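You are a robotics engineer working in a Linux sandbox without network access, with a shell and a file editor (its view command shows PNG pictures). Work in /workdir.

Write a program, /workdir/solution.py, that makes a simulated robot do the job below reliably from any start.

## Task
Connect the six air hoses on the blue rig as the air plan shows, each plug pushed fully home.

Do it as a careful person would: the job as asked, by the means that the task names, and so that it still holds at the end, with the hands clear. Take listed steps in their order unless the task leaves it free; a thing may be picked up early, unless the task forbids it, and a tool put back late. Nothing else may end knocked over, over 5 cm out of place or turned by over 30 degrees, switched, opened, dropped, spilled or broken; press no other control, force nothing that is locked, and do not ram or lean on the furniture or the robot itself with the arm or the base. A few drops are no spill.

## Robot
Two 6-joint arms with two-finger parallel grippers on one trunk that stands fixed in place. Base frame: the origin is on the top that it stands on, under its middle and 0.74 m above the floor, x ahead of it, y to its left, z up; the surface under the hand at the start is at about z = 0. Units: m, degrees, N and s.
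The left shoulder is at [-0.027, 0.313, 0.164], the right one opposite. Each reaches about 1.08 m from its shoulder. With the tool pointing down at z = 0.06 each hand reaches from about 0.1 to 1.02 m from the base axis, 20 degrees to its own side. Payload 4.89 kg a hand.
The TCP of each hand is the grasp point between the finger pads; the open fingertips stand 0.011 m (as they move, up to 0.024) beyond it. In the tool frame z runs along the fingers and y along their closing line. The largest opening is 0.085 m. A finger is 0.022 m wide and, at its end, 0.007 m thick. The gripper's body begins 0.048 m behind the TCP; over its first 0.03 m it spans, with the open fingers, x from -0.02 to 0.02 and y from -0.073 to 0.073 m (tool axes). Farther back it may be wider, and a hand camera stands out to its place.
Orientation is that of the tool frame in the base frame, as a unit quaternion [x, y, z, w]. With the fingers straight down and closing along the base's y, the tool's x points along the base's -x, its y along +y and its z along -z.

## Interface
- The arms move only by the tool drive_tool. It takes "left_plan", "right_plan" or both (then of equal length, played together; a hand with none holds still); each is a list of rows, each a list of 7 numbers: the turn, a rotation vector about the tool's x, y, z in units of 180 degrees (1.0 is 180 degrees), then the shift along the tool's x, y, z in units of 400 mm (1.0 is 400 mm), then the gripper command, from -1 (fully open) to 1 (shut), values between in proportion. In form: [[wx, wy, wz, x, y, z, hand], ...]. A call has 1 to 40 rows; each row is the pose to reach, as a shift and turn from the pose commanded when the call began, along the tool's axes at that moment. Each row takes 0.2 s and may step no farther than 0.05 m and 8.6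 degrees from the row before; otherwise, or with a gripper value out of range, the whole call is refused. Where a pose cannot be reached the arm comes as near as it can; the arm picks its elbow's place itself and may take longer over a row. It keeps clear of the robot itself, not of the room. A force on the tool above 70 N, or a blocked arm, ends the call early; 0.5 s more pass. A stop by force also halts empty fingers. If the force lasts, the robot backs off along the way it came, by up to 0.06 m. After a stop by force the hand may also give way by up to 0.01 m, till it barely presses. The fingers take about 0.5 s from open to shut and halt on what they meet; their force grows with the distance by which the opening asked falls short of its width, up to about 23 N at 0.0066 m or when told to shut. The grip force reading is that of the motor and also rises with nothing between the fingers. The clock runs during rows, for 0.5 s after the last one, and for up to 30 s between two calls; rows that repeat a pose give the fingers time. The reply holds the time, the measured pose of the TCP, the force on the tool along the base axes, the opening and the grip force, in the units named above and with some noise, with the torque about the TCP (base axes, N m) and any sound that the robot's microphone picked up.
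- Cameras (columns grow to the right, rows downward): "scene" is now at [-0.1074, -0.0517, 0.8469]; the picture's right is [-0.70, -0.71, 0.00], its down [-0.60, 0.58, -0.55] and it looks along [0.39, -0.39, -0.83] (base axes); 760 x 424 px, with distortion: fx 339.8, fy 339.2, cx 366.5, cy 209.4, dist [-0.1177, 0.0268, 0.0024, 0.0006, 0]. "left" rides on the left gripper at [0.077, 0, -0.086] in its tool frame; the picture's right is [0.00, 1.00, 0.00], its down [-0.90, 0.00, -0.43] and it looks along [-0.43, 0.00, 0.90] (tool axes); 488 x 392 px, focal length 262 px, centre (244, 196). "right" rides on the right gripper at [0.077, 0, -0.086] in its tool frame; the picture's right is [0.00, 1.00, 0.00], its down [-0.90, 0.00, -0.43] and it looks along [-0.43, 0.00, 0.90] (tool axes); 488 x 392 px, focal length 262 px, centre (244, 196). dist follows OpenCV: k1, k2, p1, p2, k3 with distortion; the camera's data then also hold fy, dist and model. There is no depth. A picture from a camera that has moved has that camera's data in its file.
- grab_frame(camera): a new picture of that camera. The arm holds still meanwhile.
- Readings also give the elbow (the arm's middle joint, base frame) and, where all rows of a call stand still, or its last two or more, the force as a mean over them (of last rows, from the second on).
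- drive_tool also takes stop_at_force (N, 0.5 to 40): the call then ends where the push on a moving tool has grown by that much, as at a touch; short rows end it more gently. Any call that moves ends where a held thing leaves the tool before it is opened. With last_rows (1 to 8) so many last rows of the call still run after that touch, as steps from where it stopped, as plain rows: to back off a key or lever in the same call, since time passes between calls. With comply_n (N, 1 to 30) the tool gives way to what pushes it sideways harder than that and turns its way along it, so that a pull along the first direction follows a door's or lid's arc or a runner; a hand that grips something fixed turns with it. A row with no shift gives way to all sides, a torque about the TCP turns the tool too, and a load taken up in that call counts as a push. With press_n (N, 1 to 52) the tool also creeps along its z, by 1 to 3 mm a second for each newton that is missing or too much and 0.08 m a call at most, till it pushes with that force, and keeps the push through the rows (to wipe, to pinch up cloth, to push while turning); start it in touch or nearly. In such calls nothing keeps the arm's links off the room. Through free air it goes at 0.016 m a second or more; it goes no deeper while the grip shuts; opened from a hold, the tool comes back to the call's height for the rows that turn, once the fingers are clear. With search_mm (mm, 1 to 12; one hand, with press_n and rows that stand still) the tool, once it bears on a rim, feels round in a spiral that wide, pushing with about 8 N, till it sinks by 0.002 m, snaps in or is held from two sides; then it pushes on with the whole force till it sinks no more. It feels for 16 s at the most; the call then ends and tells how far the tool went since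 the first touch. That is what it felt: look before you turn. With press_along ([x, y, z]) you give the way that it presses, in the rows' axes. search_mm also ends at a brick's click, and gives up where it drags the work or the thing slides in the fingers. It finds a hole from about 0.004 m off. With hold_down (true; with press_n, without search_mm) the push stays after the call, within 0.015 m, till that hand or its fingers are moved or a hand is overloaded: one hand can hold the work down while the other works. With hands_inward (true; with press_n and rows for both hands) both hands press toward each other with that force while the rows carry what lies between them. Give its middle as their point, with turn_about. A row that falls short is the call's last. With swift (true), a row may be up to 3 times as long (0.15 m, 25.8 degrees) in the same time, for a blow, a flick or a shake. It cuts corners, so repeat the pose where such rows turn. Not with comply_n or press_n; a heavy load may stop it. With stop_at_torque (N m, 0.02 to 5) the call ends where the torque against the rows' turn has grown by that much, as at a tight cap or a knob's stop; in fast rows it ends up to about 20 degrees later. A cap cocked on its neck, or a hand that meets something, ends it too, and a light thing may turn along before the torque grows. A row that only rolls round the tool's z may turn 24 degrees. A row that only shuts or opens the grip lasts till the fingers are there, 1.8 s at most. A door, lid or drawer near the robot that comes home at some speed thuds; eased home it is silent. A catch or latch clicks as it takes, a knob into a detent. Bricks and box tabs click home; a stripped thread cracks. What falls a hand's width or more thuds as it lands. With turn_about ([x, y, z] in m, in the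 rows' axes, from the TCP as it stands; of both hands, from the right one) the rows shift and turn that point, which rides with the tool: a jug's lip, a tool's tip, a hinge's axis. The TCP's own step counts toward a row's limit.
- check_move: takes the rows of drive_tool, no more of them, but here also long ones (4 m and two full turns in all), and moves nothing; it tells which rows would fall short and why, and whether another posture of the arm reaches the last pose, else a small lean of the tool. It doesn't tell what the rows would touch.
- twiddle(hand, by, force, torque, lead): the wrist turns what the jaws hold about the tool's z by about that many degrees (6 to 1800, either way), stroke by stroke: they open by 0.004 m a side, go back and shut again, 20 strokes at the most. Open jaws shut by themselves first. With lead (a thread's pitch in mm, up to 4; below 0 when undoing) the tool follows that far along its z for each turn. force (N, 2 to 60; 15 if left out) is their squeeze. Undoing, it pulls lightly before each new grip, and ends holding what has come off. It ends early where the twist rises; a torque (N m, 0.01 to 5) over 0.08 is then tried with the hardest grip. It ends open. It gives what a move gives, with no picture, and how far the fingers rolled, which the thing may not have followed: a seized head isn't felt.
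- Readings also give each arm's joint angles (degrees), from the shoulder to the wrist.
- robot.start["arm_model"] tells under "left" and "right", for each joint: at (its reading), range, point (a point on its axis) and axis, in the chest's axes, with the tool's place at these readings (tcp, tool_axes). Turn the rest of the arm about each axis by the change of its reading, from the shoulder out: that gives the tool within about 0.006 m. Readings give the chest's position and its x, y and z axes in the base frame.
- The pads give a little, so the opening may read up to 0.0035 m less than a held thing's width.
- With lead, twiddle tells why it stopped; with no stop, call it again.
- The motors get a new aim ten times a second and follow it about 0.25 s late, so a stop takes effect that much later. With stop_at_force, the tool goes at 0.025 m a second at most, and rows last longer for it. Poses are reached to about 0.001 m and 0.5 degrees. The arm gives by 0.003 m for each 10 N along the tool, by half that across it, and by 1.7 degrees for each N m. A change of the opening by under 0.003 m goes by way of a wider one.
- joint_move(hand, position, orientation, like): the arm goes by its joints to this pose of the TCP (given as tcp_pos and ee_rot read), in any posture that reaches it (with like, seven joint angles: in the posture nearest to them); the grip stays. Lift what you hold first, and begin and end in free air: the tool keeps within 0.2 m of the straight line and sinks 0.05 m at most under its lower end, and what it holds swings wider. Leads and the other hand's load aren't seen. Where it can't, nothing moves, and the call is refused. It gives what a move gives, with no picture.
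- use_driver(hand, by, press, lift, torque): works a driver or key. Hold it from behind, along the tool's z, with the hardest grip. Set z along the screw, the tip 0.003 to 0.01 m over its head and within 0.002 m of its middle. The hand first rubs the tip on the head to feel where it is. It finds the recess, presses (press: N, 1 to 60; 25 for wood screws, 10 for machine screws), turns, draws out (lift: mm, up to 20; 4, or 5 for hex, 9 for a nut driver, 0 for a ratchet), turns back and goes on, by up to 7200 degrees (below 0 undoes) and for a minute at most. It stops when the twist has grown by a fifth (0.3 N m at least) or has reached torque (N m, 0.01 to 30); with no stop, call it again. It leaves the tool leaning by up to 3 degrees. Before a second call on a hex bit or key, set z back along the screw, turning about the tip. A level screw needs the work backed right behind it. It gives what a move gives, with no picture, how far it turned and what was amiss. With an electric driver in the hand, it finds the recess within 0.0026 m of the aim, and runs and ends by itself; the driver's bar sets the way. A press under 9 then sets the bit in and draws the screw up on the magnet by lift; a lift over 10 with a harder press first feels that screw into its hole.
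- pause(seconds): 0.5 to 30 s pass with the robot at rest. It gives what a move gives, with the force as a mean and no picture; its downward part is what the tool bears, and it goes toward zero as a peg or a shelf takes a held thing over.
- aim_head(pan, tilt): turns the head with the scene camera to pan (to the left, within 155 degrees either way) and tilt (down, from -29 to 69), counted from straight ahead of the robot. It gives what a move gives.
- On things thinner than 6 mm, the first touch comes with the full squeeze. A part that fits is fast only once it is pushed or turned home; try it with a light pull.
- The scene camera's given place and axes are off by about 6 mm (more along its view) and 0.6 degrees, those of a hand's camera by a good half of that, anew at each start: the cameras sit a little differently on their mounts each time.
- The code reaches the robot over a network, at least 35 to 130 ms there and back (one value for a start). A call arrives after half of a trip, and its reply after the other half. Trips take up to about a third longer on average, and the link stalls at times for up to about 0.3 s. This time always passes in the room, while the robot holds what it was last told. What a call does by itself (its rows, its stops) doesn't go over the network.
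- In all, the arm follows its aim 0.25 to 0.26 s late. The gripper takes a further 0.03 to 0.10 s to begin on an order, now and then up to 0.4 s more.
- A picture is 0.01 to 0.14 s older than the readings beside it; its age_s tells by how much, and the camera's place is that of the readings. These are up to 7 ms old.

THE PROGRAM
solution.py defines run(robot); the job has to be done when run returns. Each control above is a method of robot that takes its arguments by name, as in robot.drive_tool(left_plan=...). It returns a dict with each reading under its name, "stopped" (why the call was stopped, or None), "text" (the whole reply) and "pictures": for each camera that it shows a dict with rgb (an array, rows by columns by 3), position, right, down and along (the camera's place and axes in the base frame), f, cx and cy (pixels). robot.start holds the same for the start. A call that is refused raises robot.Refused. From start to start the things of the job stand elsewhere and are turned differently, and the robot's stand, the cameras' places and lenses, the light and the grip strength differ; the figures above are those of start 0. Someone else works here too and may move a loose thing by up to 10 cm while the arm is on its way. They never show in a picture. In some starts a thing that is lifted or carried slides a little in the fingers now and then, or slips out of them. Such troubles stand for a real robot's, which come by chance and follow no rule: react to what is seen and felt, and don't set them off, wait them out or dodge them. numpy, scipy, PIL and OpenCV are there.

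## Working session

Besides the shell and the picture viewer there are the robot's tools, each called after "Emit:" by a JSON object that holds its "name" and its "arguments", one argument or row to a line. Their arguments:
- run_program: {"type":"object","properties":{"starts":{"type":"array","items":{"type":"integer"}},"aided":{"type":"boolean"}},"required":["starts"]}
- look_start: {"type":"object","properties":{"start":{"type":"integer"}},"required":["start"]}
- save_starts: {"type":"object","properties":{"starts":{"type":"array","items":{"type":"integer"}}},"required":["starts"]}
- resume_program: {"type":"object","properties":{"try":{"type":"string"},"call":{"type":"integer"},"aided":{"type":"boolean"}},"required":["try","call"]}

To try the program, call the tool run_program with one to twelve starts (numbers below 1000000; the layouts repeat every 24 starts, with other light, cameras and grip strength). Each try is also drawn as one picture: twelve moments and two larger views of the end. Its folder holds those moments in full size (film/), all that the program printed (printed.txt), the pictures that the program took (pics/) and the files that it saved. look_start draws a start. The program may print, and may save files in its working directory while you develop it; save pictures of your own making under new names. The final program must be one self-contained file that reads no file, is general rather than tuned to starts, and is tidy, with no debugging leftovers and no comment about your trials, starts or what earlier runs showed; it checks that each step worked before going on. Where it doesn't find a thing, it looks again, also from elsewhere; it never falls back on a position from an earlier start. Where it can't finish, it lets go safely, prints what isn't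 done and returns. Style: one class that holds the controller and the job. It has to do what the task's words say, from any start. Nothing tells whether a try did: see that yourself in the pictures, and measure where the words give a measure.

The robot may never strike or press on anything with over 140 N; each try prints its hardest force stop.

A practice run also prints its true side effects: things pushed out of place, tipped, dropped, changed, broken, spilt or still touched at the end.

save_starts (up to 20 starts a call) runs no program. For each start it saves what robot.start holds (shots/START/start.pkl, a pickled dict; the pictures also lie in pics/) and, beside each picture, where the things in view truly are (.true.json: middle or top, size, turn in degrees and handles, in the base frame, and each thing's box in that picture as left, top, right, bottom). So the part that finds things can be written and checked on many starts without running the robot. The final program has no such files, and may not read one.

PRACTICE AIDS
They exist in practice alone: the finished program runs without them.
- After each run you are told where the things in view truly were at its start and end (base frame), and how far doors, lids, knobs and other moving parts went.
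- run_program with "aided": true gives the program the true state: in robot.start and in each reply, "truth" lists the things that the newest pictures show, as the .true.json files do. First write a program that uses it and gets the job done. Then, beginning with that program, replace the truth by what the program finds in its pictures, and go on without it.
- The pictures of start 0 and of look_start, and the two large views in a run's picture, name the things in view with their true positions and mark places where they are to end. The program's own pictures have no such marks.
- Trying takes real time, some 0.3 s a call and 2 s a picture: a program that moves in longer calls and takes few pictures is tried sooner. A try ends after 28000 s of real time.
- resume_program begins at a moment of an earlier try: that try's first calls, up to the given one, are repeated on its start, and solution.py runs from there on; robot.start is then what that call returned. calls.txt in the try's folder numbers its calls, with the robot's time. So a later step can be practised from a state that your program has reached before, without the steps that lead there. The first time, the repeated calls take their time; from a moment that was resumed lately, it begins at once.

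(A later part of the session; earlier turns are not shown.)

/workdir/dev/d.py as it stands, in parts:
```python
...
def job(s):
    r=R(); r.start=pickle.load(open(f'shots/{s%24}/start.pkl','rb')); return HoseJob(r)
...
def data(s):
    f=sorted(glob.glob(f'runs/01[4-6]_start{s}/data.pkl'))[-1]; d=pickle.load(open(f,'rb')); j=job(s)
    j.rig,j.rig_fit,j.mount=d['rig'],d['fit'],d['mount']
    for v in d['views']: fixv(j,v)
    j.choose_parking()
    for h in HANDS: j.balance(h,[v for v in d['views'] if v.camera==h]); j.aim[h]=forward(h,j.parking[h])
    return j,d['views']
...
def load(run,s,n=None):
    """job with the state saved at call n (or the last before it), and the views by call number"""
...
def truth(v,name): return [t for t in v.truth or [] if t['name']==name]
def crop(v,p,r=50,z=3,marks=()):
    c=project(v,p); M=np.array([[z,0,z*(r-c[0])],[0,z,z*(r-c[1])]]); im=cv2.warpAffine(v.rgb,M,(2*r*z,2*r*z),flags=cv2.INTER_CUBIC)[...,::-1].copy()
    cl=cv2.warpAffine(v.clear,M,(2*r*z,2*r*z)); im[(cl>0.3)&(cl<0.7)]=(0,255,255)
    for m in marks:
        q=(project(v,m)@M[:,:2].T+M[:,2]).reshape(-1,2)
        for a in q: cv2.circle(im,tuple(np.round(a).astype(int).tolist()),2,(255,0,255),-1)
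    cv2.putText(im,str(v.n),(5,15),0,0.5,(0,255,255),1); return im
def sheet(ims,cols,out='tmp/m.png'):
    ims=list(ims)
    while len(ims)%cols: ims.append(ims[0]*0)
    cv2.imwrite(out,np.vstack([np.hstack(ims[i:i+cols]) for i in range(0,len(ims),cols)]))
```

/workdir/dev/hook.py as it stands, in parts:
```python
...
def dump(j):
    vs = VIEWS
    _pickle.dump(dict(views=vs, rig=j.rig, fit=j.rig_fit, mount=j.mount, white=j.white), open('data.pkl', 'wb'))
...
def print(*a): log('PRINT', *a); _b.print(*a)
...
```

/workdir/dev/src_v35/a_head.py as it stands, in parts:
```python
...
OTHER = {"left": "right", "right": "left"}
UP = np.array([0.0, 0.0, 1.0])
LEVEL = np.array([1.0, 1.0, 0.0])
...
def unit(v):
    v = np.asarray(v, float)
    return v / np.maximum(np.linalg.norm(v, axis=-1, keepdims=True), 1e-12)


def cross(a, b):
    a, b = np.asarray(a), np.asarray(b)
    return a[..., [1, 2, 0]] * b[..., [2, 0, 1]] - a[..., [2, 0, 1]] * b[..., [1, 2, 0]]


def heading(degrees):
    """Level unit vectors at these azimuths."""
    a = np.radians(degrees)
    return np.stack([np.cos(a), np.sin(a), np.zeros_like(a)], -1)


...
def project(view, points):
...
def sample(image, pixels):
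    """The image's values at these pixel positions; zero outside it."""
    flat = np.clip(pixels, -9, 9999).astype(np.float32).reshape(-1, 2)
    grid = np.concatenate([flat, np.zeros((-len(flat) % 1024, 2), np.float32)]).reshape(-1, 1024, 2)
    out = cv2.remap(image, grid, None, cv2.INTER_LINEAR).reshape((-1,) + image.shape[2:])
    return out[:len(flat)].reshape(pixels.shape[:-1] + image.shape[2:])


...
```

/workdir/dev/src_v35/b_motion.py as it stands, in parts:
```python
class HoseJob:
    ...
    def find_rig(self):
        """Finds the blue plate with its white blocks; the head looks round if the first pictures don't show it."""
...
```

```bash
cd /workdir; grep -h "^X" runs/036_start6/log.txt runs/036_start17/log.txt | cut -c1-200
```

```text
X grip r sleeve lean25 f+1 c0.13 UNREADY from331 5 axes x [ 0. -1.  0.]
X start pic 62 true-model [ 1.6  0.3 -0.2] 1.0 5 model-home [ -0.6  -0.4 -35.2]
X peck 0 0 False above [0.1 0.1 0.7] at [ 0.  -0.  -0.5] F [-0.   0.8 -1.5] 217.7
X peck 1 0 False above [0.6 0.9 0.5] at [ 0.9  0.9 -0.3] F [ 0.7  0.  -2.1] 221.1
X peck 2 0 False above [ 1.4  0.1 -0.4] at [ 2.6 -0.  -0.4] F [ 0.2 -0.4 -0.3] 224.3
X peck 3 0 False above [ 3.2 -0.2 -0.1] at [ 3.5 -0.1 -0.5] F [-0.1 -0.8  0.1] 227.5
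X peck 4 0 False above [3.6 0.8 0. ] at [ 4.  -0.3 -0.4] F [-0.1 -0.8 -0.7] 230.8
X peck -1 0 False above [-0.3 -0.3  0.1] at [-0.9  0.6 -0.3] F [-0.2 -0.  -0.9] 234.1
X peck -2 0 False above [-2.1  0.4 -0.6] at [-1.9  0.4  0.6] F [-1.9  0.8 -1.4] 237.6
X peck -3 0 False above [-2.8 -0.4 -0.7] at [-3.8 -0.   5.6] F [-0.1  0.8  0.9] 242.1
X peck -4 0 False above [-3.6  0.4  0.3] at [-4.4  0.2  5.7] F [-0.6  0.2  0.4] 247.1
X after x pic 90 true-model [ 1.6 -0.5  0.7] 2.0 5 model-home [ -4.6   0.3 -33.1]
X peck 0 0 False above [0.3 0.3 0.2] at [ 0.7 -0.6 -0.5] F [-0.6 -0.9 -1.3] 251.1
X peck 0 1 False above [-0.3  0.9 -0.4] at [-0.3  1.3 -0.5] F [0.3 0.7 0. ] 254.5
X peck 0 2 False above [ 0.2  1.7 -0.8] at [-0.   2.  -0.4] F [-0.9  0.3 -1.6] 257.8
X peck 0 3 False above [0.4 2.4 0.7] at [ 1.1  2.9 -0.6] F [ 0.3  0.4 -0.2] 261.0
X peck 0 -1 False above [-0.6 -0.7  0. ] at [ 0.3 -0.  -0.5] F [-1.6 -0.2 -1.5] 264.3
X peck 0 -2 False above [ 0.  -2.5 -0.3] at [-0.3 -2.  -0.5] F [ 0.3 -0.3 -0.3] 267.6
X peck 0 -3 False above [ 0.2 -3.   0.3] at [ 0.1 -2.8 -0.3] F [-0.3  0.3 -1. ] 270.7
X after y pic 112 true-model [ 2.1 -0.1  0. ] 2.0 5 model-home [ -0.1  -3.  -33.5]
X search 3 3 at [ 8.4 -1.9  0.6] F [-0.5 -0.9 -0.6] dt 18.2 None
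X after search pic 116 true-model [ 4.4 -0.2 -0.1] 4.0 12 model-home [  8.6  -1.9 -32.3]
X search 3 -3 at [2.8 1.1 1.3] F [-1.6 -2.1 -4.4] dt 18.6 None
X after search pic 120 true-model [ 4.8 -0.2 -0.2] 5.0 14 model-home [  2.2   2.1 -32.2]
X search 5 3 at [5.5 5.2 2. ] F [ 2.2  0.2 -4.3] dt 17.9 None
X after search pic 124 true-model [ 5.6 -0.  -1.6] 6.0 18 model-home [  4.4   5.9 -31.8]
X search 5 -3 at [-9.2 -1.1  2.3] F [ 0.6  2.5 -5.3] dt 18.2 None
X after search pic 128 true-model [ 5.7  0.2 -0.9] 6.0 18 model-home [ -9.7  -1.3 -31.5]
X search 5 4.5 at [4.  5.8 2.1] F [ 2.3  0.2 -4. ] dt 18.4 None
X after search pic 132 true-model [ 6.2 -0.1 -1.6] 6.0 18 model-home [  2.8   6.  -31.8]
X search 5 -4.5 at [-6.4  5.4  2.2] F [ 1.8  1.6 -4.9] dt 18.2 None
X after search pic 136 true-model [ 5.9 -0.5 -1.5] 6.0 18 model-home [ -7.9   5.4 -32. ]
X grip r sleeve lean30 f-1 c0.06 UNREADY from350 5 axes x [ 0.18 -0.98  0.  ]
X start pic 68 true-model [ 0.6  0.9 -0.9] 12.0 2 model-home [ -0.5  -1.  -34.6]
X peck 0 0 False above [-0.1  0.3 -0.1] at [-0.2  0.2  0.5] F [-0.4  0.5 -0.5] 239.3
X peck 1 0 False above [ 1.1  0.3 -0.3] at [1.2 0.4 0.4] F [ 0.4  0.8 -0.6] 243.0
X peck 2 0 False above [2. 0. 0.] at [2.2 0.1 0.2] F [-0.5  0.1 -1.3] 246.6
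X peck 3 0 False above [ 3.2 -0.9  0.1] at [ 3.4 -0.3  0.1] F [ 0.   0.5 -0.4] 250.0
X peck 4 0 False above [4.  0.3 0.6] at [3.9 0.3 0.3] F [ 0.4 -0.3 -0.5] 253.5
X peck -1 0 False above [-1.4 -0.1 -0.3] at [-0.9  0.4  0.6] F [-0.8  0.2 -0.2] 257.4
X peck -2 0 True above [-1.4  0.1  0.3] at [-2.3 -1.2  5.1] F [-0.5 -0.9 -0.5] 261.7
X peck -3 0 False above [-3.1 -0.  -0.9] at [-2.4 -0.3  3. ] F [-0.1 -1.9 -0.8] 266.1
X peck -4 0 True above [-3.7  0.4 -0.1] at [-3.3 -0.5  5.6] F [ 0.5 -0.8  0. ] 270.9
X after x pic 96 true-model [ 1.3  0.  -1.2] 15.0 4 model-home [ -4.3   0.4 -32.4]
X peck -3.0 0 False above [-3.4 -0.2 -0.3] at [-3.9 -0.   2. ] F [-0.  -0.9 -0.5] 275.5
X peck -3.0 1 False above [-2.8  1.  -0.1] at [-3.2  0.6  1.4] F [-0.6 -0.4  0. ] 279.6
X peck -3.0 2 False above [-3.2  1.7 -0.2] at [-3.3  1.6  0.6] F [ 0.2 -0.4 -1. ] 283.4
X peck -3.0 3 False above [-2.5  3.3  0.4] at [-2.4  3.3  0.5] F [-0.3  0.  -0.8] 286.8
X peck -3.0 -1 False above [-2.2 -0.9  0.1] at [-3.  -0.9  2.3] F [-1.8  0.5 -1. ] 290.8
X peck -3.0 -2 False above [-2.6 -1.7  0.6] at [-2.7 -1.2  1.8] F [-0.3  0.6 -0.8] 294.8
X peck -3.0 -3 False above [-2.2 -3.1  0. ] at [-3.2 -3.   1.3] F [-1.4  0.4 -0.9] 298.7
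X after y pic 118 true-model [ 1.6  0.3 -0.5] 14.0 4 model-home [ -2.9  -3.7 -33.1]
X search 3 3 at [-3.5  0.9 10.5] F [-0.1 -0.5 -0.4] dt 12.7 None
X after search pic 122 true-model [ 0.7 -0.2 -1.6] 19.0 4 model-home [ -3.7   0.6 -33. ]
X search 3 -3 at [-5.1 -0.3 10.1] F [ 0.7  0.4 -0.3] dt 6.0 None
X after search pic 126 true-model [ 1.5 -0.6 -1.1] 19.0 6 model-home [ -5.3  -0.2 -33.5]
X search 5 3 at [-1.8  5.6  3.7] F [ 1.2 -1.1 -3.9] dt 17.8 None
X after search pic 130 true-model [ 5.7  0.  -2.5] 21.0 20 model-home [ -1.6   5.7 -32. ]
X search 5 -3 at [-9.   4.9  4.1] F [ 1.2  0.8 -2.8] dt 18.4 None
X after search pic 134 true-model [ 6.3  0.4 -3.2] 21.0 21 model-home [-10.2   4.9 -31.3]
X search 5 4.5 at [-0.6  6.   5.1] F [ 0.7  1.  -4.4] dt 18.5 None
X after search pic 138 true-model [ 7.   0.3 -3.5] 21.0 23 model-home [ -0.9   5.8 -31.1]
X search 5 -4.5 at [-9.3  6.9  5.1] F [ 1.3 -1.1 -2.9] dt 18.7 None
X after search pic 142 true-model [ 7.5  0.4 -3.1] 22.0 24 model-home [-10.8   7.  -31.5]
```

```bash
cd /workdir; cat > tmp/u1.py <<'EOF'
exec(open('/workdir/dev/d.py').read())
ims=[]
for s,ns in ((6,(62,112,124)),(17,(68,118,134))):
    j,V=load(36,s)
    hold=j.held[j.fitter]
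    for n in ns:
        v=V[n]; 
        pos,rot=v.given
        # tool pose from camera
        c=v.pos+v.rot[2]*0.13
        im=cv2.resize(v.rgb[120:392,110:380,::-1],None,fx=2,fy=2,interpolation=cv2.INTER_CUBIC); ims.append(im)
sheet(ims,3)
EOF
python3 tmp/u1.py
```

```text
(no output)
```

View /workdir/tmp/m.png

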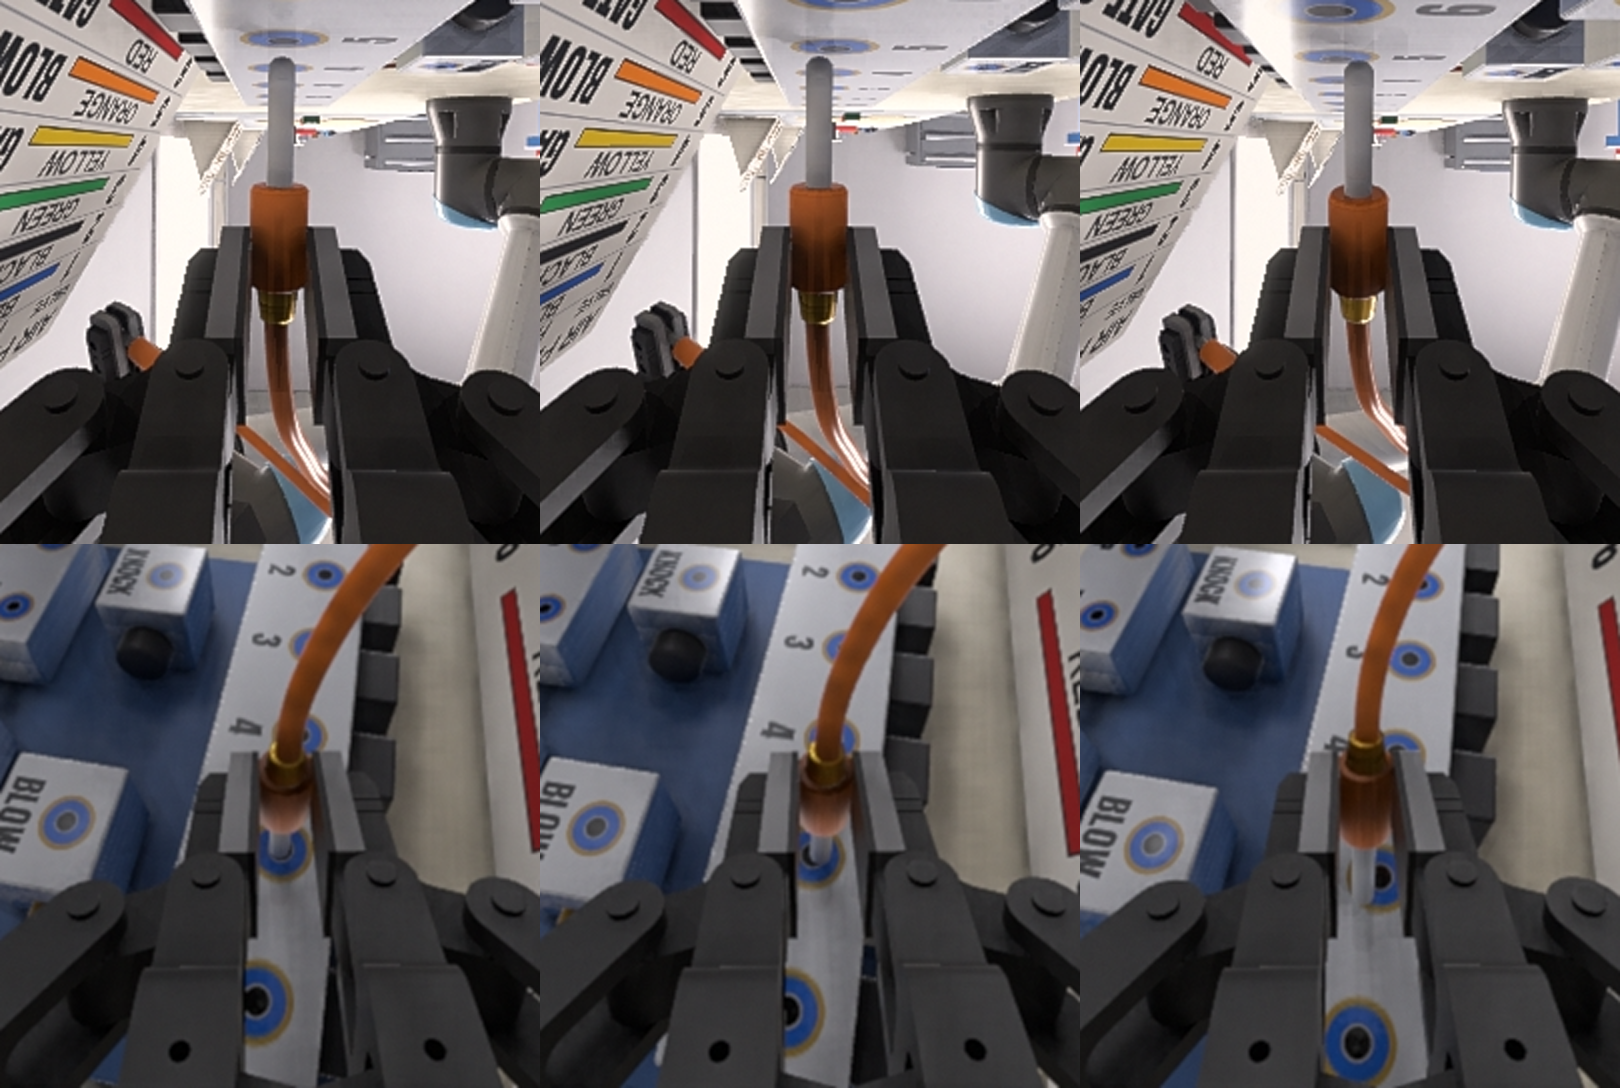

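```bash
cd /workdir; cat tmp/t7.py | head -50; cat > tmp/u2.py <<'EOF'
exec(open('/workdir/dev/d.py').read())
rows=[]
for f in sorted(glob.glob('runs/03[345]_start*')):
    if not os.path.exists(f+'/data.pkl'): continue
    d=pickle.load(open(f+'/data.pkl','rb')); V={v.n:v for v in d['views']}
    sts=sorted(glob.glob(f+'/state*.pkl')); S=[pickle.load(open(x,'rb')) for x in sts]; N=[int(x[-8:-4]) for x in sts]
    for k in range(1,len(S)-1):
        a,b,c=S[k-1],S[k],S[k+1]
        if a['held'] or len(b['held'])!=1: continue
        hold=list(b['held'].values())[0]; col=hold.plug.colour
        if col in b['seated'].values() or hold.part=='hose' or col not in a['lying'] or len(a['lying'][col].plugs)<2: continue
        P=a['lying'][col].plugs; tw=max(P,key=lambda p:np.linalg.norm(p.middle-hold.plug.middle))
        inw=tw.middle-hold.plug.middle; inw=unit(inw-hold.plug.along*(inw@hold.plug.along))@hold.frame
        if hold.hand not in c['held']: continue
        p,rot=c['aim'][hold.hand]; ax=rot@hold.axes.T; sh=p-ax@hold.at
        vs=[V[n] for n in sorted(V) if N[k]<n<=N[k+1]]
        for v in vs:
            T=truth(v,col+' hose plug')
            if len(T)==2:
                dd=[np.linalg.norm(np.array(t['centre'])-sh) for t in T]
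                if min(dd)>0.01: continue
                i=int(np.argmax(dd)); t=T[i]
                rows.append(dict(f=f,col=col,n=v.n,sh=sh,along=ax[:,2],inw=ax@inw,far=np.array(t['centre']),yaw=t['yaw'],tilt=t['tilt'],i=i,seen=c['held'].get(OTHER[hold.hand]))); break
pickle.dump(rows,open('tmp/hang.pkl','wb'))
print(len(rows))
for r in rows:
    fw=unit(r['along']*LEVEL); sd=cross(UP,fw); pitch=np.degrees(np.arcsin(r['along'][2]))
    dn=cross(r['along'],sd); dn*= -np.sign(dn[2])
    beta=np.degrees(np.arctan2(r['inw']@sd,r['inw']@dn))
    e=r['far']-r['sh']; i2=heading(r['yaw'])*(1 if r['i']==0 else -1)
    r['row']=(beta,pitch,e@fw,e@sd,e[2],np.degrees(np.arctan2(i2@sd,i2@fw)),r['tilt'])
for r in sorted(rows,key=lambda r:r['row'][0]):
    o=r['seen']; al='' if o is None else (np.array([o.plug.along@unit(r['along']*LEVEL),o.plug.along@cross(UP,unit(r['along']*LEVEL))])).round(2)
    print('%6.0f %4.0f | %6.3f %6.3f %6.3f | %5.0f %4.0f'%r['row'],al)
EOF
python3 tmp/u2.py
```

```text
exec(open('dev/d.py').read())
import re
rows=[]
for run in map(int,sys.argv[1:]):
  for f in glob.glob(f'runs/{run:03d}_start*'):
    s=int(f.split('start')[1]); L=open(f+'/log.txt').read().split('\n'); d=pickle.load(open(f+'/data.pkl','rb')); V={v.n:v for v in d['views']}; col=None
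    for l in L:
        m=re.match(r'== (\w+) #\d+ t',l)
        if m: col=m[1]
        m=re.search(r'carry.*twist (-?\d+)',l)
        if m: tw=int(m[1])
        m=re.match(r'CHECK \[\] views \[(.*?)\]',l)
        if m:
            for n in map(int,m[1].split(',')):
                h=truth(V[n],col+' air hose'); P=truth(V[n],col+' hose plug')
                if h and len(P)==2:
                    a,b=[np.array(t['centre']) for t in P]; phi=np.degrees(np.arctan2(*(b-a)[[1,0]]))
                    al=[np.degrees(wrap(np.radians(t['yaw']-phi))) for t in P]; left=heading(phi+90)
                    side=(np.array(h[0]['centre'])-(a+b)/2)@left
                    rows.append((col in('green','orange'),al[0]-al[1],col,s,*al,side,h[0]['top_z'],tw)); break
for k in (True,False):
  for r in sorted(rows):
    if r[0]==k: print('%s%d %.0f,%.0f tw%d s%.0f z%.0f'%(r[2][0:3],r[3],r[4],r[5],r[8],r[6]*1000,r[7]*1000),end=' | ')
  print('\n')
63
  -178   23 | -0.177  0.001 -0.292 |   173   32 [-0.52  0.02]
  -177   17 | -0.038 -0.015 -0.182 |   150   14 [0.23 0.09]
  -171   -1 | -0.072 -0.054 -0.151 |   100   24 [ 0.42 -0.12]
  -168   35 | -0.147 -0.055 -0.302 |  -128   31 [-0.37 -0.37]
  -153   45 | -0.126 -0.057 -0.309 |  -114   30 [-0.29 -0.4 ]
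  -152    3 | -0.086 -0.075 -0.188 |    48   28 [ 0.39 -0.27]
  -142    4 | -0.096 -0.081 -0.214 |    18   28 [ 0.34 -0.32]
  -136   -1 | -0.089 -0.078 -0.223 |    -0   25 [ 0.24 -0.36]
  -132    1 |  0.140 -0.039 -0.248 |    17   45 
  -132   -4 | -0.103 -0.067 -0.179 |    38   27 [ 0.41 -0.13]
  -131    8 | -0.096 -0.078 -0.226 |    12   28 [ 0.35 -0.33]
  -119   -3 | -0.084 -0.069 -0.206 |    27   26 [ 0.37 -0.23]
  -114   10 | -0.084 -0.066 -0.234 |     8   27 
  -113   36 | -0.079 -0.072 -0.292 |   -42   29 [ 0.18 -0.45]
  -111   16 | -0.084 -0.073 -0.253 |   -10   28 [ 0.3  -0.36]
  -111    9 | -0.082 -0.054 -0.194 |    38   24 [ 0.37 -0.2 ]
  -109   -2 | -0.083 -0.063 -0.211 |    24   25 [ 0.42 -0.23]
  -107   24 | -0.052 -0.019 -0.222 |    11   60 [ 0.72 -0.46]
   -85   -3 | -0.082 -0.048 -0.208 |    23   25 [ 0.45 -0.14]
   -78    9 | -0.087 -0.023 -0.220 |    -3   48 [ 0.65 -0.38]
   -77    8 | -0.064 -0.052 -0.233 |    17   21 [ 0.34 -0.17]
   -75   -1 | -0.085  0.012 -0.357 |  -104    8 
   -74   17 | -0.069 -0.048 -0.224 |    24   23 [ 0.36 -0.11]
   -54    7 | -0.073 -0.031 -0.240 |     3   25 [ 0.4  -0.14]
   -52    9 | -0.078 -0.016 -0.205 |    10   40 [ 0.63 -0.17]
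   -42    1 | -0.075 -0.021 -0.229 |     3   25 [ 0.42 -0.09]
   -25   10 | -0.066 -0.014 -0.244 |     1   25 [ 0.44 -0.05]
    -4   -3 | -0.077 -0.006 -0.221 |     4   24 [0.42 0.01]
    -1   12 | -0.069 -0.003 -0.218 |    -4   39 [ 0.63 -0.07]
     5    3 | -0.074  0.001 -0.228 |     2   25 [0.42 0.02]
     9   44 | -0.018  0.004 -0.293 |     5   28 [0.49 0.05]
     9   -1 | -0.075  0.002 -0.226 |     1   24 [0.43 0.03]
    13   25 | -0.048  0.007 -0.266 |     2   26 [0.48 0.03]
    13   33 | -0.037  0.008 -0.278 |     4   28 [0.48 0.07]
    21    3 | -0.074  0.011 -0.229 |    -3   25 [0.43 0.04]
    25    4 | -0.070  0.014 -0.234 |    -2   25 [0.42 0.05]
    29   26 | -0.048  0.020 -0.272 |     4   27 [0.44 0.1 ]
    47   -2 | -0.077  0.023 -0.223 |    -6   24 [0.42 0.09]
    50   14 | -0.063  0.002 -0.234 |    16   42 [0.56 0.4 ]
    57   31 | -0.043  0.041 -0.278 |     8   25 [0.39 0.22]
    66   -3 | -0.079  0.036 -0.225 |    -7   25 [0.41 0.16]
    74   33 | -0.053  0.050 -0.284 |    16   27 [0.38 0.29]
    77    5 | -0.074  0.044 -0.236 |    -7   26 [0.41 0.18]
    78   -3 | -0.083  0.041 -0.211 |   -18   26 [0.42 0.12]
    81    1 | -0.081  0.044 -0.222 |   -14   26 [0.43 0.16]
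    89    6 | -0.075  0.050 -0.236 |    -9   27 [0.4  0.19]
   100   -3 | -0.094  0.058 -0.213 |   -14   26 [0.32 0.29]
   102   -3 | -0.084  0.056 -0.209 |   -23   25 [0.4  0.18]
   109   24 |  0.009  0.041 -0.036 |   -92   89 
   109    8 | -0.084  0.060 -0.231 |   -10   27 
   116   19 | -0.085  0.069 -0.261 |    12   28 
   121    5 | -0.071 -0.027 -0.226 |     8   26 [ 0.44 -0.11]
   123   39 | -0.091  0.073 -0.296 |    63   30 [0.06 0.51]
   126   -0 | -0.090  0.070 -0.213 |   -22   27 [0.36 0.26]
   132   32 | -0.106  0.077 -0.286 |    60   31 [-0.    0.52]
   138   -1 | -0.086  0.067 -0.202 |   -32   27 
   139    3 | -0.093  0.076 -0.215 |   -17   28 [0.37 0.33]
   147   -2 | -0.087  0.069 -0.181 |   -49   27 [0.39 0.23]
   161   15 | -0.150  0.074 -0.265 |    70   30 [-0.15  0.48]
   163   35 | -0.150  0.048 -0.304 |   135   31 
   167   -1 | -0.048 -0.029 -0.153 |   157    7 [0.1  0.06]
   169    1 | -0.168  0.076 -0.249 |    77   32 [-0.2  0.5]
   176   13 | -0.038 -0.012 -0.179 |   174    7 [0.12 0.  ]
```

```bash
cd /workdir; cat > tmp/u3.py <<'EOF'
import pickle, numpy as np
from scipy.optimize import least_squares
rows=pickle.load(open('tmp/hang.pkl','rb')); L=np.array([1,1,0.]); UP=np.array([0,0,1.])
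unit=lambda v: v/np.linalg.norm(v,axis=-1,keepdims=True)
rows=[r for r in rows if 20<=r['tilt']<=31 and r['inw'][2]<0.8]
A=np.array([r['along'] for r in rows]); I=np.array([r['inw'] for r in rows]); E=np.array([r['far']-r['sh'] for r in rows])
def m(x): return -A*[x[0],x[0],x[1]]+x[2]*I*L/(1-x[3]*I[:,2:])-x[4]*UP + x[5]*A*L*A[:,2:]*-I[:,2:]
for free in (0,1):
    r=least_squares(lambda x:np.r_[(m(x)-E).ravel(),(1-free)*10*x[5]],[.08,.1,.05,.8,.22,0],loss='soft_l1',f_scale=0.005); e=np.linalg.norm(m(r.x)-E,axis=1); print(r.x.round(3),np.sort(e).round(3)[::4],e.max())
S=[k for k,r in enumerate(rows) if r['seen'] is not None]; D=np.array([rows[k]['seen'].plug.along for k in S])
def d(x): return unit(x[0]*unit(A[S]*L+x[1]*I[S]*L/(1-0.8*I[S][:,2:]))-UP)
r=least_squares(lambda x:(d(x)-D).ravel(),[.45,.4],loss='soft_l1',f_scale=0.05); print(r.x,np.sort(np.degrees(np.linalg.norm(d(r.x)-D,axis=1))).round()[::3])
EOF
python3 tmp/u3.py; cat > tmp/u4.py <<'EOF'
exec(open('/workdir/dev/d.py').read())
ims=[]
for run,s,col in ((35,12,'red'),(35,8,'blue'),(35,3,'black')):
    j,V=load(run,s,60)
    T=[t for v in V.values() for t in truth(v,col+' air hose')][0]; P=np.array(T['corners']); print(s,j.rig,(P-j.rig).round(3).tolist())
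    k=np.argmax(P[:,0]); c=P[k]
    vs=[v for v in V.values() if v.n<62 and 20<project(v,c)[0]<468 and 20<project(v,c)[1]<372 and sample(v.clear,project(v,c[None]))[0]>0.9]
    vs.sort(key=lambda v:np.linalg.norm(v.pos-c))
    for v in (vs*3)[:3]: ims.append(crop(v,c,65,4))
sheet(ims,3)
EOF
python3 tmp/u4.py
```

```text
[0.079 0.122 0.053 0.744 0.218 0.   ] [0.002 0.006 0.006 0.008 0.009 0.01  0.011 0.013 0.014 0.016 0.024 0.046] 0.10177352262881903
[0.079 0.122 0.052 0.745 0.218 0.037] [0.003 0.004 0.006 0.006 0.008 0.009 0.01  0.011 0.013 0.015 0.02  0.045] 0.10044988034476154
[0.49671954 0.65619255] [ 1.  1.  2.  2.  3.  3.  3.  4.  4.  5.  6.  7. 11. 13.]
12 [ 0.2046 -0.0093  0.    ] [[0.003, 0.288, 0.009], [0.006, 0.247, 0.007], [0.154, 0.269, 0.006], [0.151, 0.291, 0.015]]
8 [ 0.3044 -0.0101  0.    ] [[0.044, -0.262, 0.007], [0.047, -0.31, 0.007], [0.185, -0.284, 0.016], [0.184, -0.25, 0.012]]
3 [ 0.3539 -0.3596  0.    ] [[0.048, 0.237, 0.007], [0.049, 0.191, 0.007], [0.186, 0.198, 0.015], [0.193, 0.232, 0.012]]
```

View /workdir/tmp/m.png

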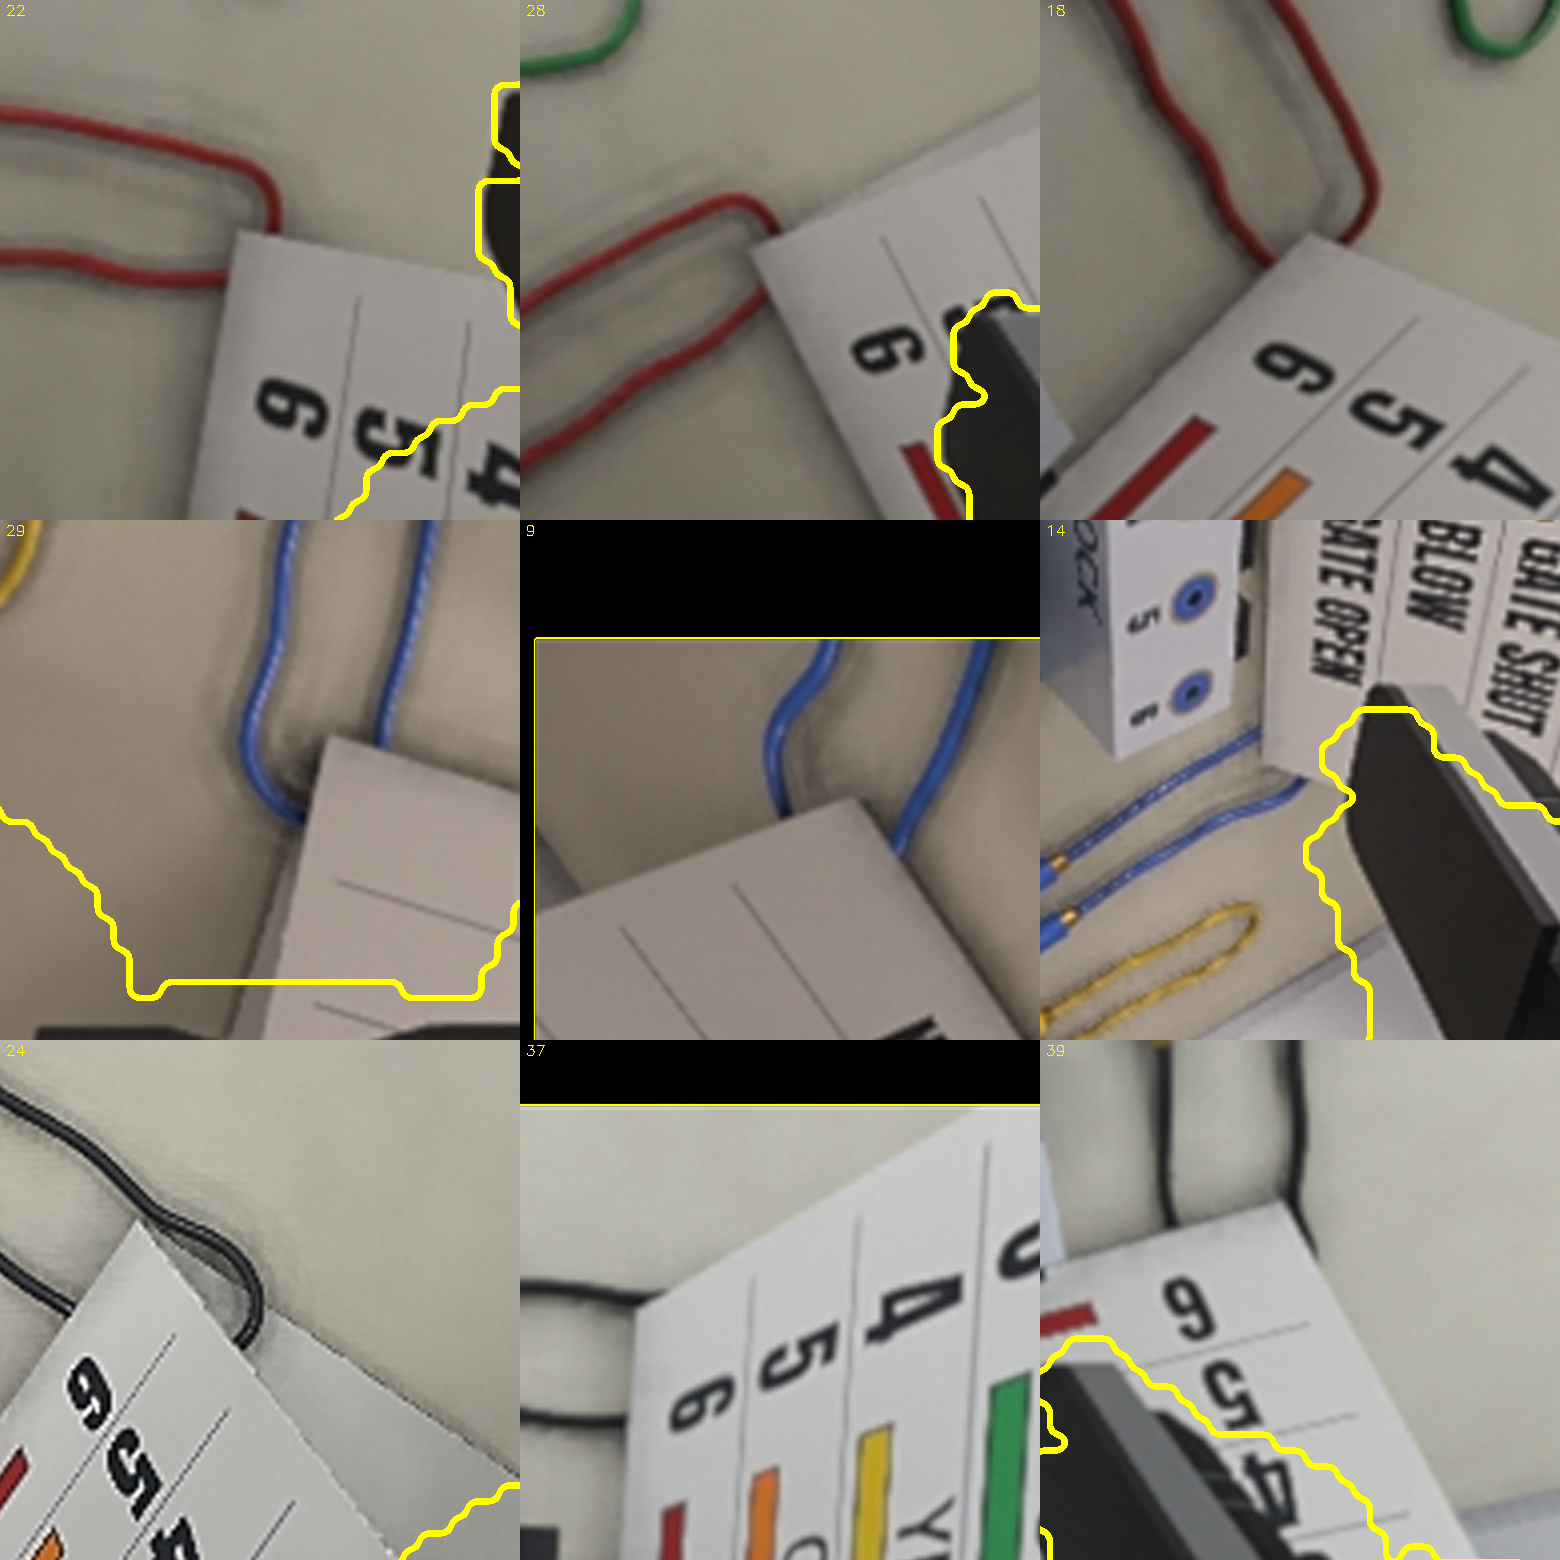

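```bash
cd /workdir; cat > tmp/u5.py <<'EOF'
import json,glob,numpy as np
np.set_printoptions(precision=3,suppress=True,linewidth=200)
for s in range(24):
    T={}
    for f in glob.glob(f'shots/{s}/pics/*.true.json'):
        d=json.load(open(f)); d=d if isinstance(d,list) else d.get('things',d)
        for t in d: T[t['name']+str(np.round(t.get('centre',0),2))]=t
    if s==0: print({t['name'] for t in T.values()})
    rig=[t for t in T.values() if 'rig' in t['name'] or 'board' in t['name']]
    card=[t for t in T.values() if 'plan' in t['name']]
    if s==0: print(rig[:1],card[:1])
    r=np.array(rig[0]['centre'])*[1,1,0] if rig else None
    out=[]
    for t in T.values():
        if t['name'].endswith('air hose') and r is not None:
            P=np.array(t['corners'])-r
            if ((P[:,0]>0.125)&(np.abs(P[:,1])<0.34)).any(): out.append((t['name'][:-9],P[2:].round(3).tolist()))
    print(s,r,[(np.array(c['centre'])-r).round(3).tolist()+[c['yaw']] for c in card][:1],len([t for t in T.values() if t['name'].endswith('air hose')]),out)
EOF
python3 tmp/u5.py
```

```text
{'blue hose plug', 'black hose plug', 'blue air hose', 'green hose plug', 'orange air hose', 'black air hose', 'orange hose plug', 'green air hose', 'yellow hose plug', 'red air hose', 'yellow air hose'}
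[] []
0 None [] 6 []
1 None [] 6 []
2 None [] 6 []
3 None [] 6 []
4 None [] 6 []
5 None [] 6 []
6 None [] 6 []
7 None [] 6 []
8 None [] 6 []
9 None [] 6 []
10 None [] 6 []
11 None [] 6 []Traceback (most recent call last):
  File "/workdir/tmp/u5.py", line 18, in <module>
    print(s,r,[(np.array(c['centre'])-r).round(3).tolist()+[c['yaw']] for c in card][:1],len([t for t in T.values() if t['name'].endswith('air hose')]),out)
                ~~~~~~~~~~~~~~~~~~~~~^~
TypeError: unsupported operand type(s) for -: 'float' and 'NoneType'
```

```bash
cd /workdir; cat > tmp/u5.py <<'EOF'
import json,glob,numpy as np
np.set_printoptions(precision=3,suppress=True,linewidth=200)
exec(open('/workdir/dev/d.py').read())
for s in range(24):
    T={}
    for f in glob.glob(f'shots/{s}/pics/*.true.json'):
        d=json.load(open(f)); d=d if isinstance(d,list) else d.get('things',d)
        for t in d: T[t['name']+str(np.round(t.get('centre',0),2))]=t
    j=job(s)
    try: j.find_rig()
    except Exception as e: print(s,'norig'); continue
    r=j.rig
    card=[t for t in T.values() if 'plan' in t['name']]
    out=[]
    for t in T.values():
        if t['name'].endswith('air hose'):
            P=np.array(t['corners'])-r
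            if ((P[:,0]>0.125)&(np.abs(P[:,1])<0.34)).any(): out.append((t['name'][:-9],P[2:].round(3).tolist()))
    print(s,r[:2],[(np.array(c['centre'])-r).round(3).tolist()+[c['yaw']] for c in card][:1],len([t for t in T.values() if t['name'].endswith('air hose')]),out)
EOF
python3 tmp/u5.py
```

```text
0 [ 0.35  -0.565] [] 6 [('blue', [[0.129, -0.299, 0.015], [0.127, -0.266, 0.01]]), ('black', [[0.122, 0.194, 0.003], [0.129, 0.228, 0.003]])]
1 [ 0.36 -0.36] [] 6 []
2 [ 0.36  -0.555] [] 6 []
3 [ 0.35 -0.35] [] 6 [('black', [[0.19, 0.188, 0.015], [0.197, 0.222, 0.012]])]
4 [ 0.25  -0.015] [] 6 [('orange', [[0.144, -0.194, 0.003], [0.003, -0.175, 0.007]])]
5 [ 0.355 -0.365] [] 6 [('blue', [[0.179, -0.272, 0.003], [0.175, -0.238, 0.003]]), ('black', [[0.153, 0.225, 0.003], [0.105, 0.253, 0.003]])]
6 [ 0.36  -0.365] [] 6 [('green', [[0.192, 0.316, 0.004], [0.068, 0.391, 0.007]]), ('yellow', [[0.178, -0.333, 0.003], [0.161, -0.303, 0.003]]), ('orange', [[0.126, -0.274, 0.003], [0.003, -0.202, 0.007]])]
7 [ 0.355 -0.565] [] 6 [('black', [[0.133, 0.212, 0.003], [0.134, 0.247, 0.003]])]
8 [ 0.305 -0.015] [] 6 [('blue', [[0.184, -0.279, 0.016], [0.183, -0.245, 0.012]]), ('red', [[0.14, 0.277, 0.003], [0.142, 0.308, 0.003]])]
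9 [ 0.265 -0.065] [] 6 [('black', [[0.144, 0.244, 0.003], [0.139, 0.278, 0.003]])]
10 [ 0.325 -0.015] [] 6 []
11 [ 0.36 -0.36] [] 6 []
12 [ 0.21 -0.01] [[0.238, 0.069, 0.133, -89.0]] 6 [('orange', [[0.169, -0.242, 0.003], [0.035, -0.192, 0.007]]), ('red', [[0.149, 0.27, 0.006], [0.146, 0.292, 0.015]])]
13 [ 0.25  -0.065] [] 6 [('blue', [[0.153, -0.225, 0.003], [0.136, -0.195, 0.003]])]
14 [ 0.355 -0.455] [] 6 [('red', [[0.161, 0.268, 0.003], [0.159, 0.296, 0.003]])]
15 [ 0.355 -0.36 ] [] 6 [('blue', [[0.155, -0.325, 0.003], [0.024, -0.268, 0.007]]), ('black', [[0.167, 0.205, 0.003], [0.024, 0.229, 0.007]])]
16 [ 0.3   -0.005] [[0.236, -0.023, 0.133, -90.0]] 6 [('blue', [[0.161, -0.293, 0.003], [0.156, -0.259, 0.003]])]
17 [ 0.355 -0.55 ] [] 6 []
18 [ 0.355 -0.36 ] [] 6 [('orange', [[0.148, -0.263, 0.003], [0.017, -0.204, 0.007]])]
19 [ 0.345 -0.36 ] [] 6 [('black', [[0.151, 0.201, 0.003], [0.157, 0.235, 0.003]]), ('orange', [[0.136, -0.178, 0.003], [0.125, -0.145, 0.003]])]
20 [ 0.26  -0.045] [] 6 [('blue', [[0.173, -0.282, 0.003], [0.164, -0.249, 0.003]])]
21 [ 0.345 -0.355] [] 6 [('black', [[0.15, 0.232, 0.004], [0.037, 0.214, 0.007]])]
22 [ 0.36 -0.36] [] 6 [('orange', [[0.176, -0.235, 0.003], [0.037, -0.2, 0.007]])]
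23 [ 0.265 -0.11 ] [[0.231, -0.06, 0.133, -85.0]] 5 [('blue', [[0.194, -0.319, 0.003], [0.056, -0.28, 0.007]])]
```

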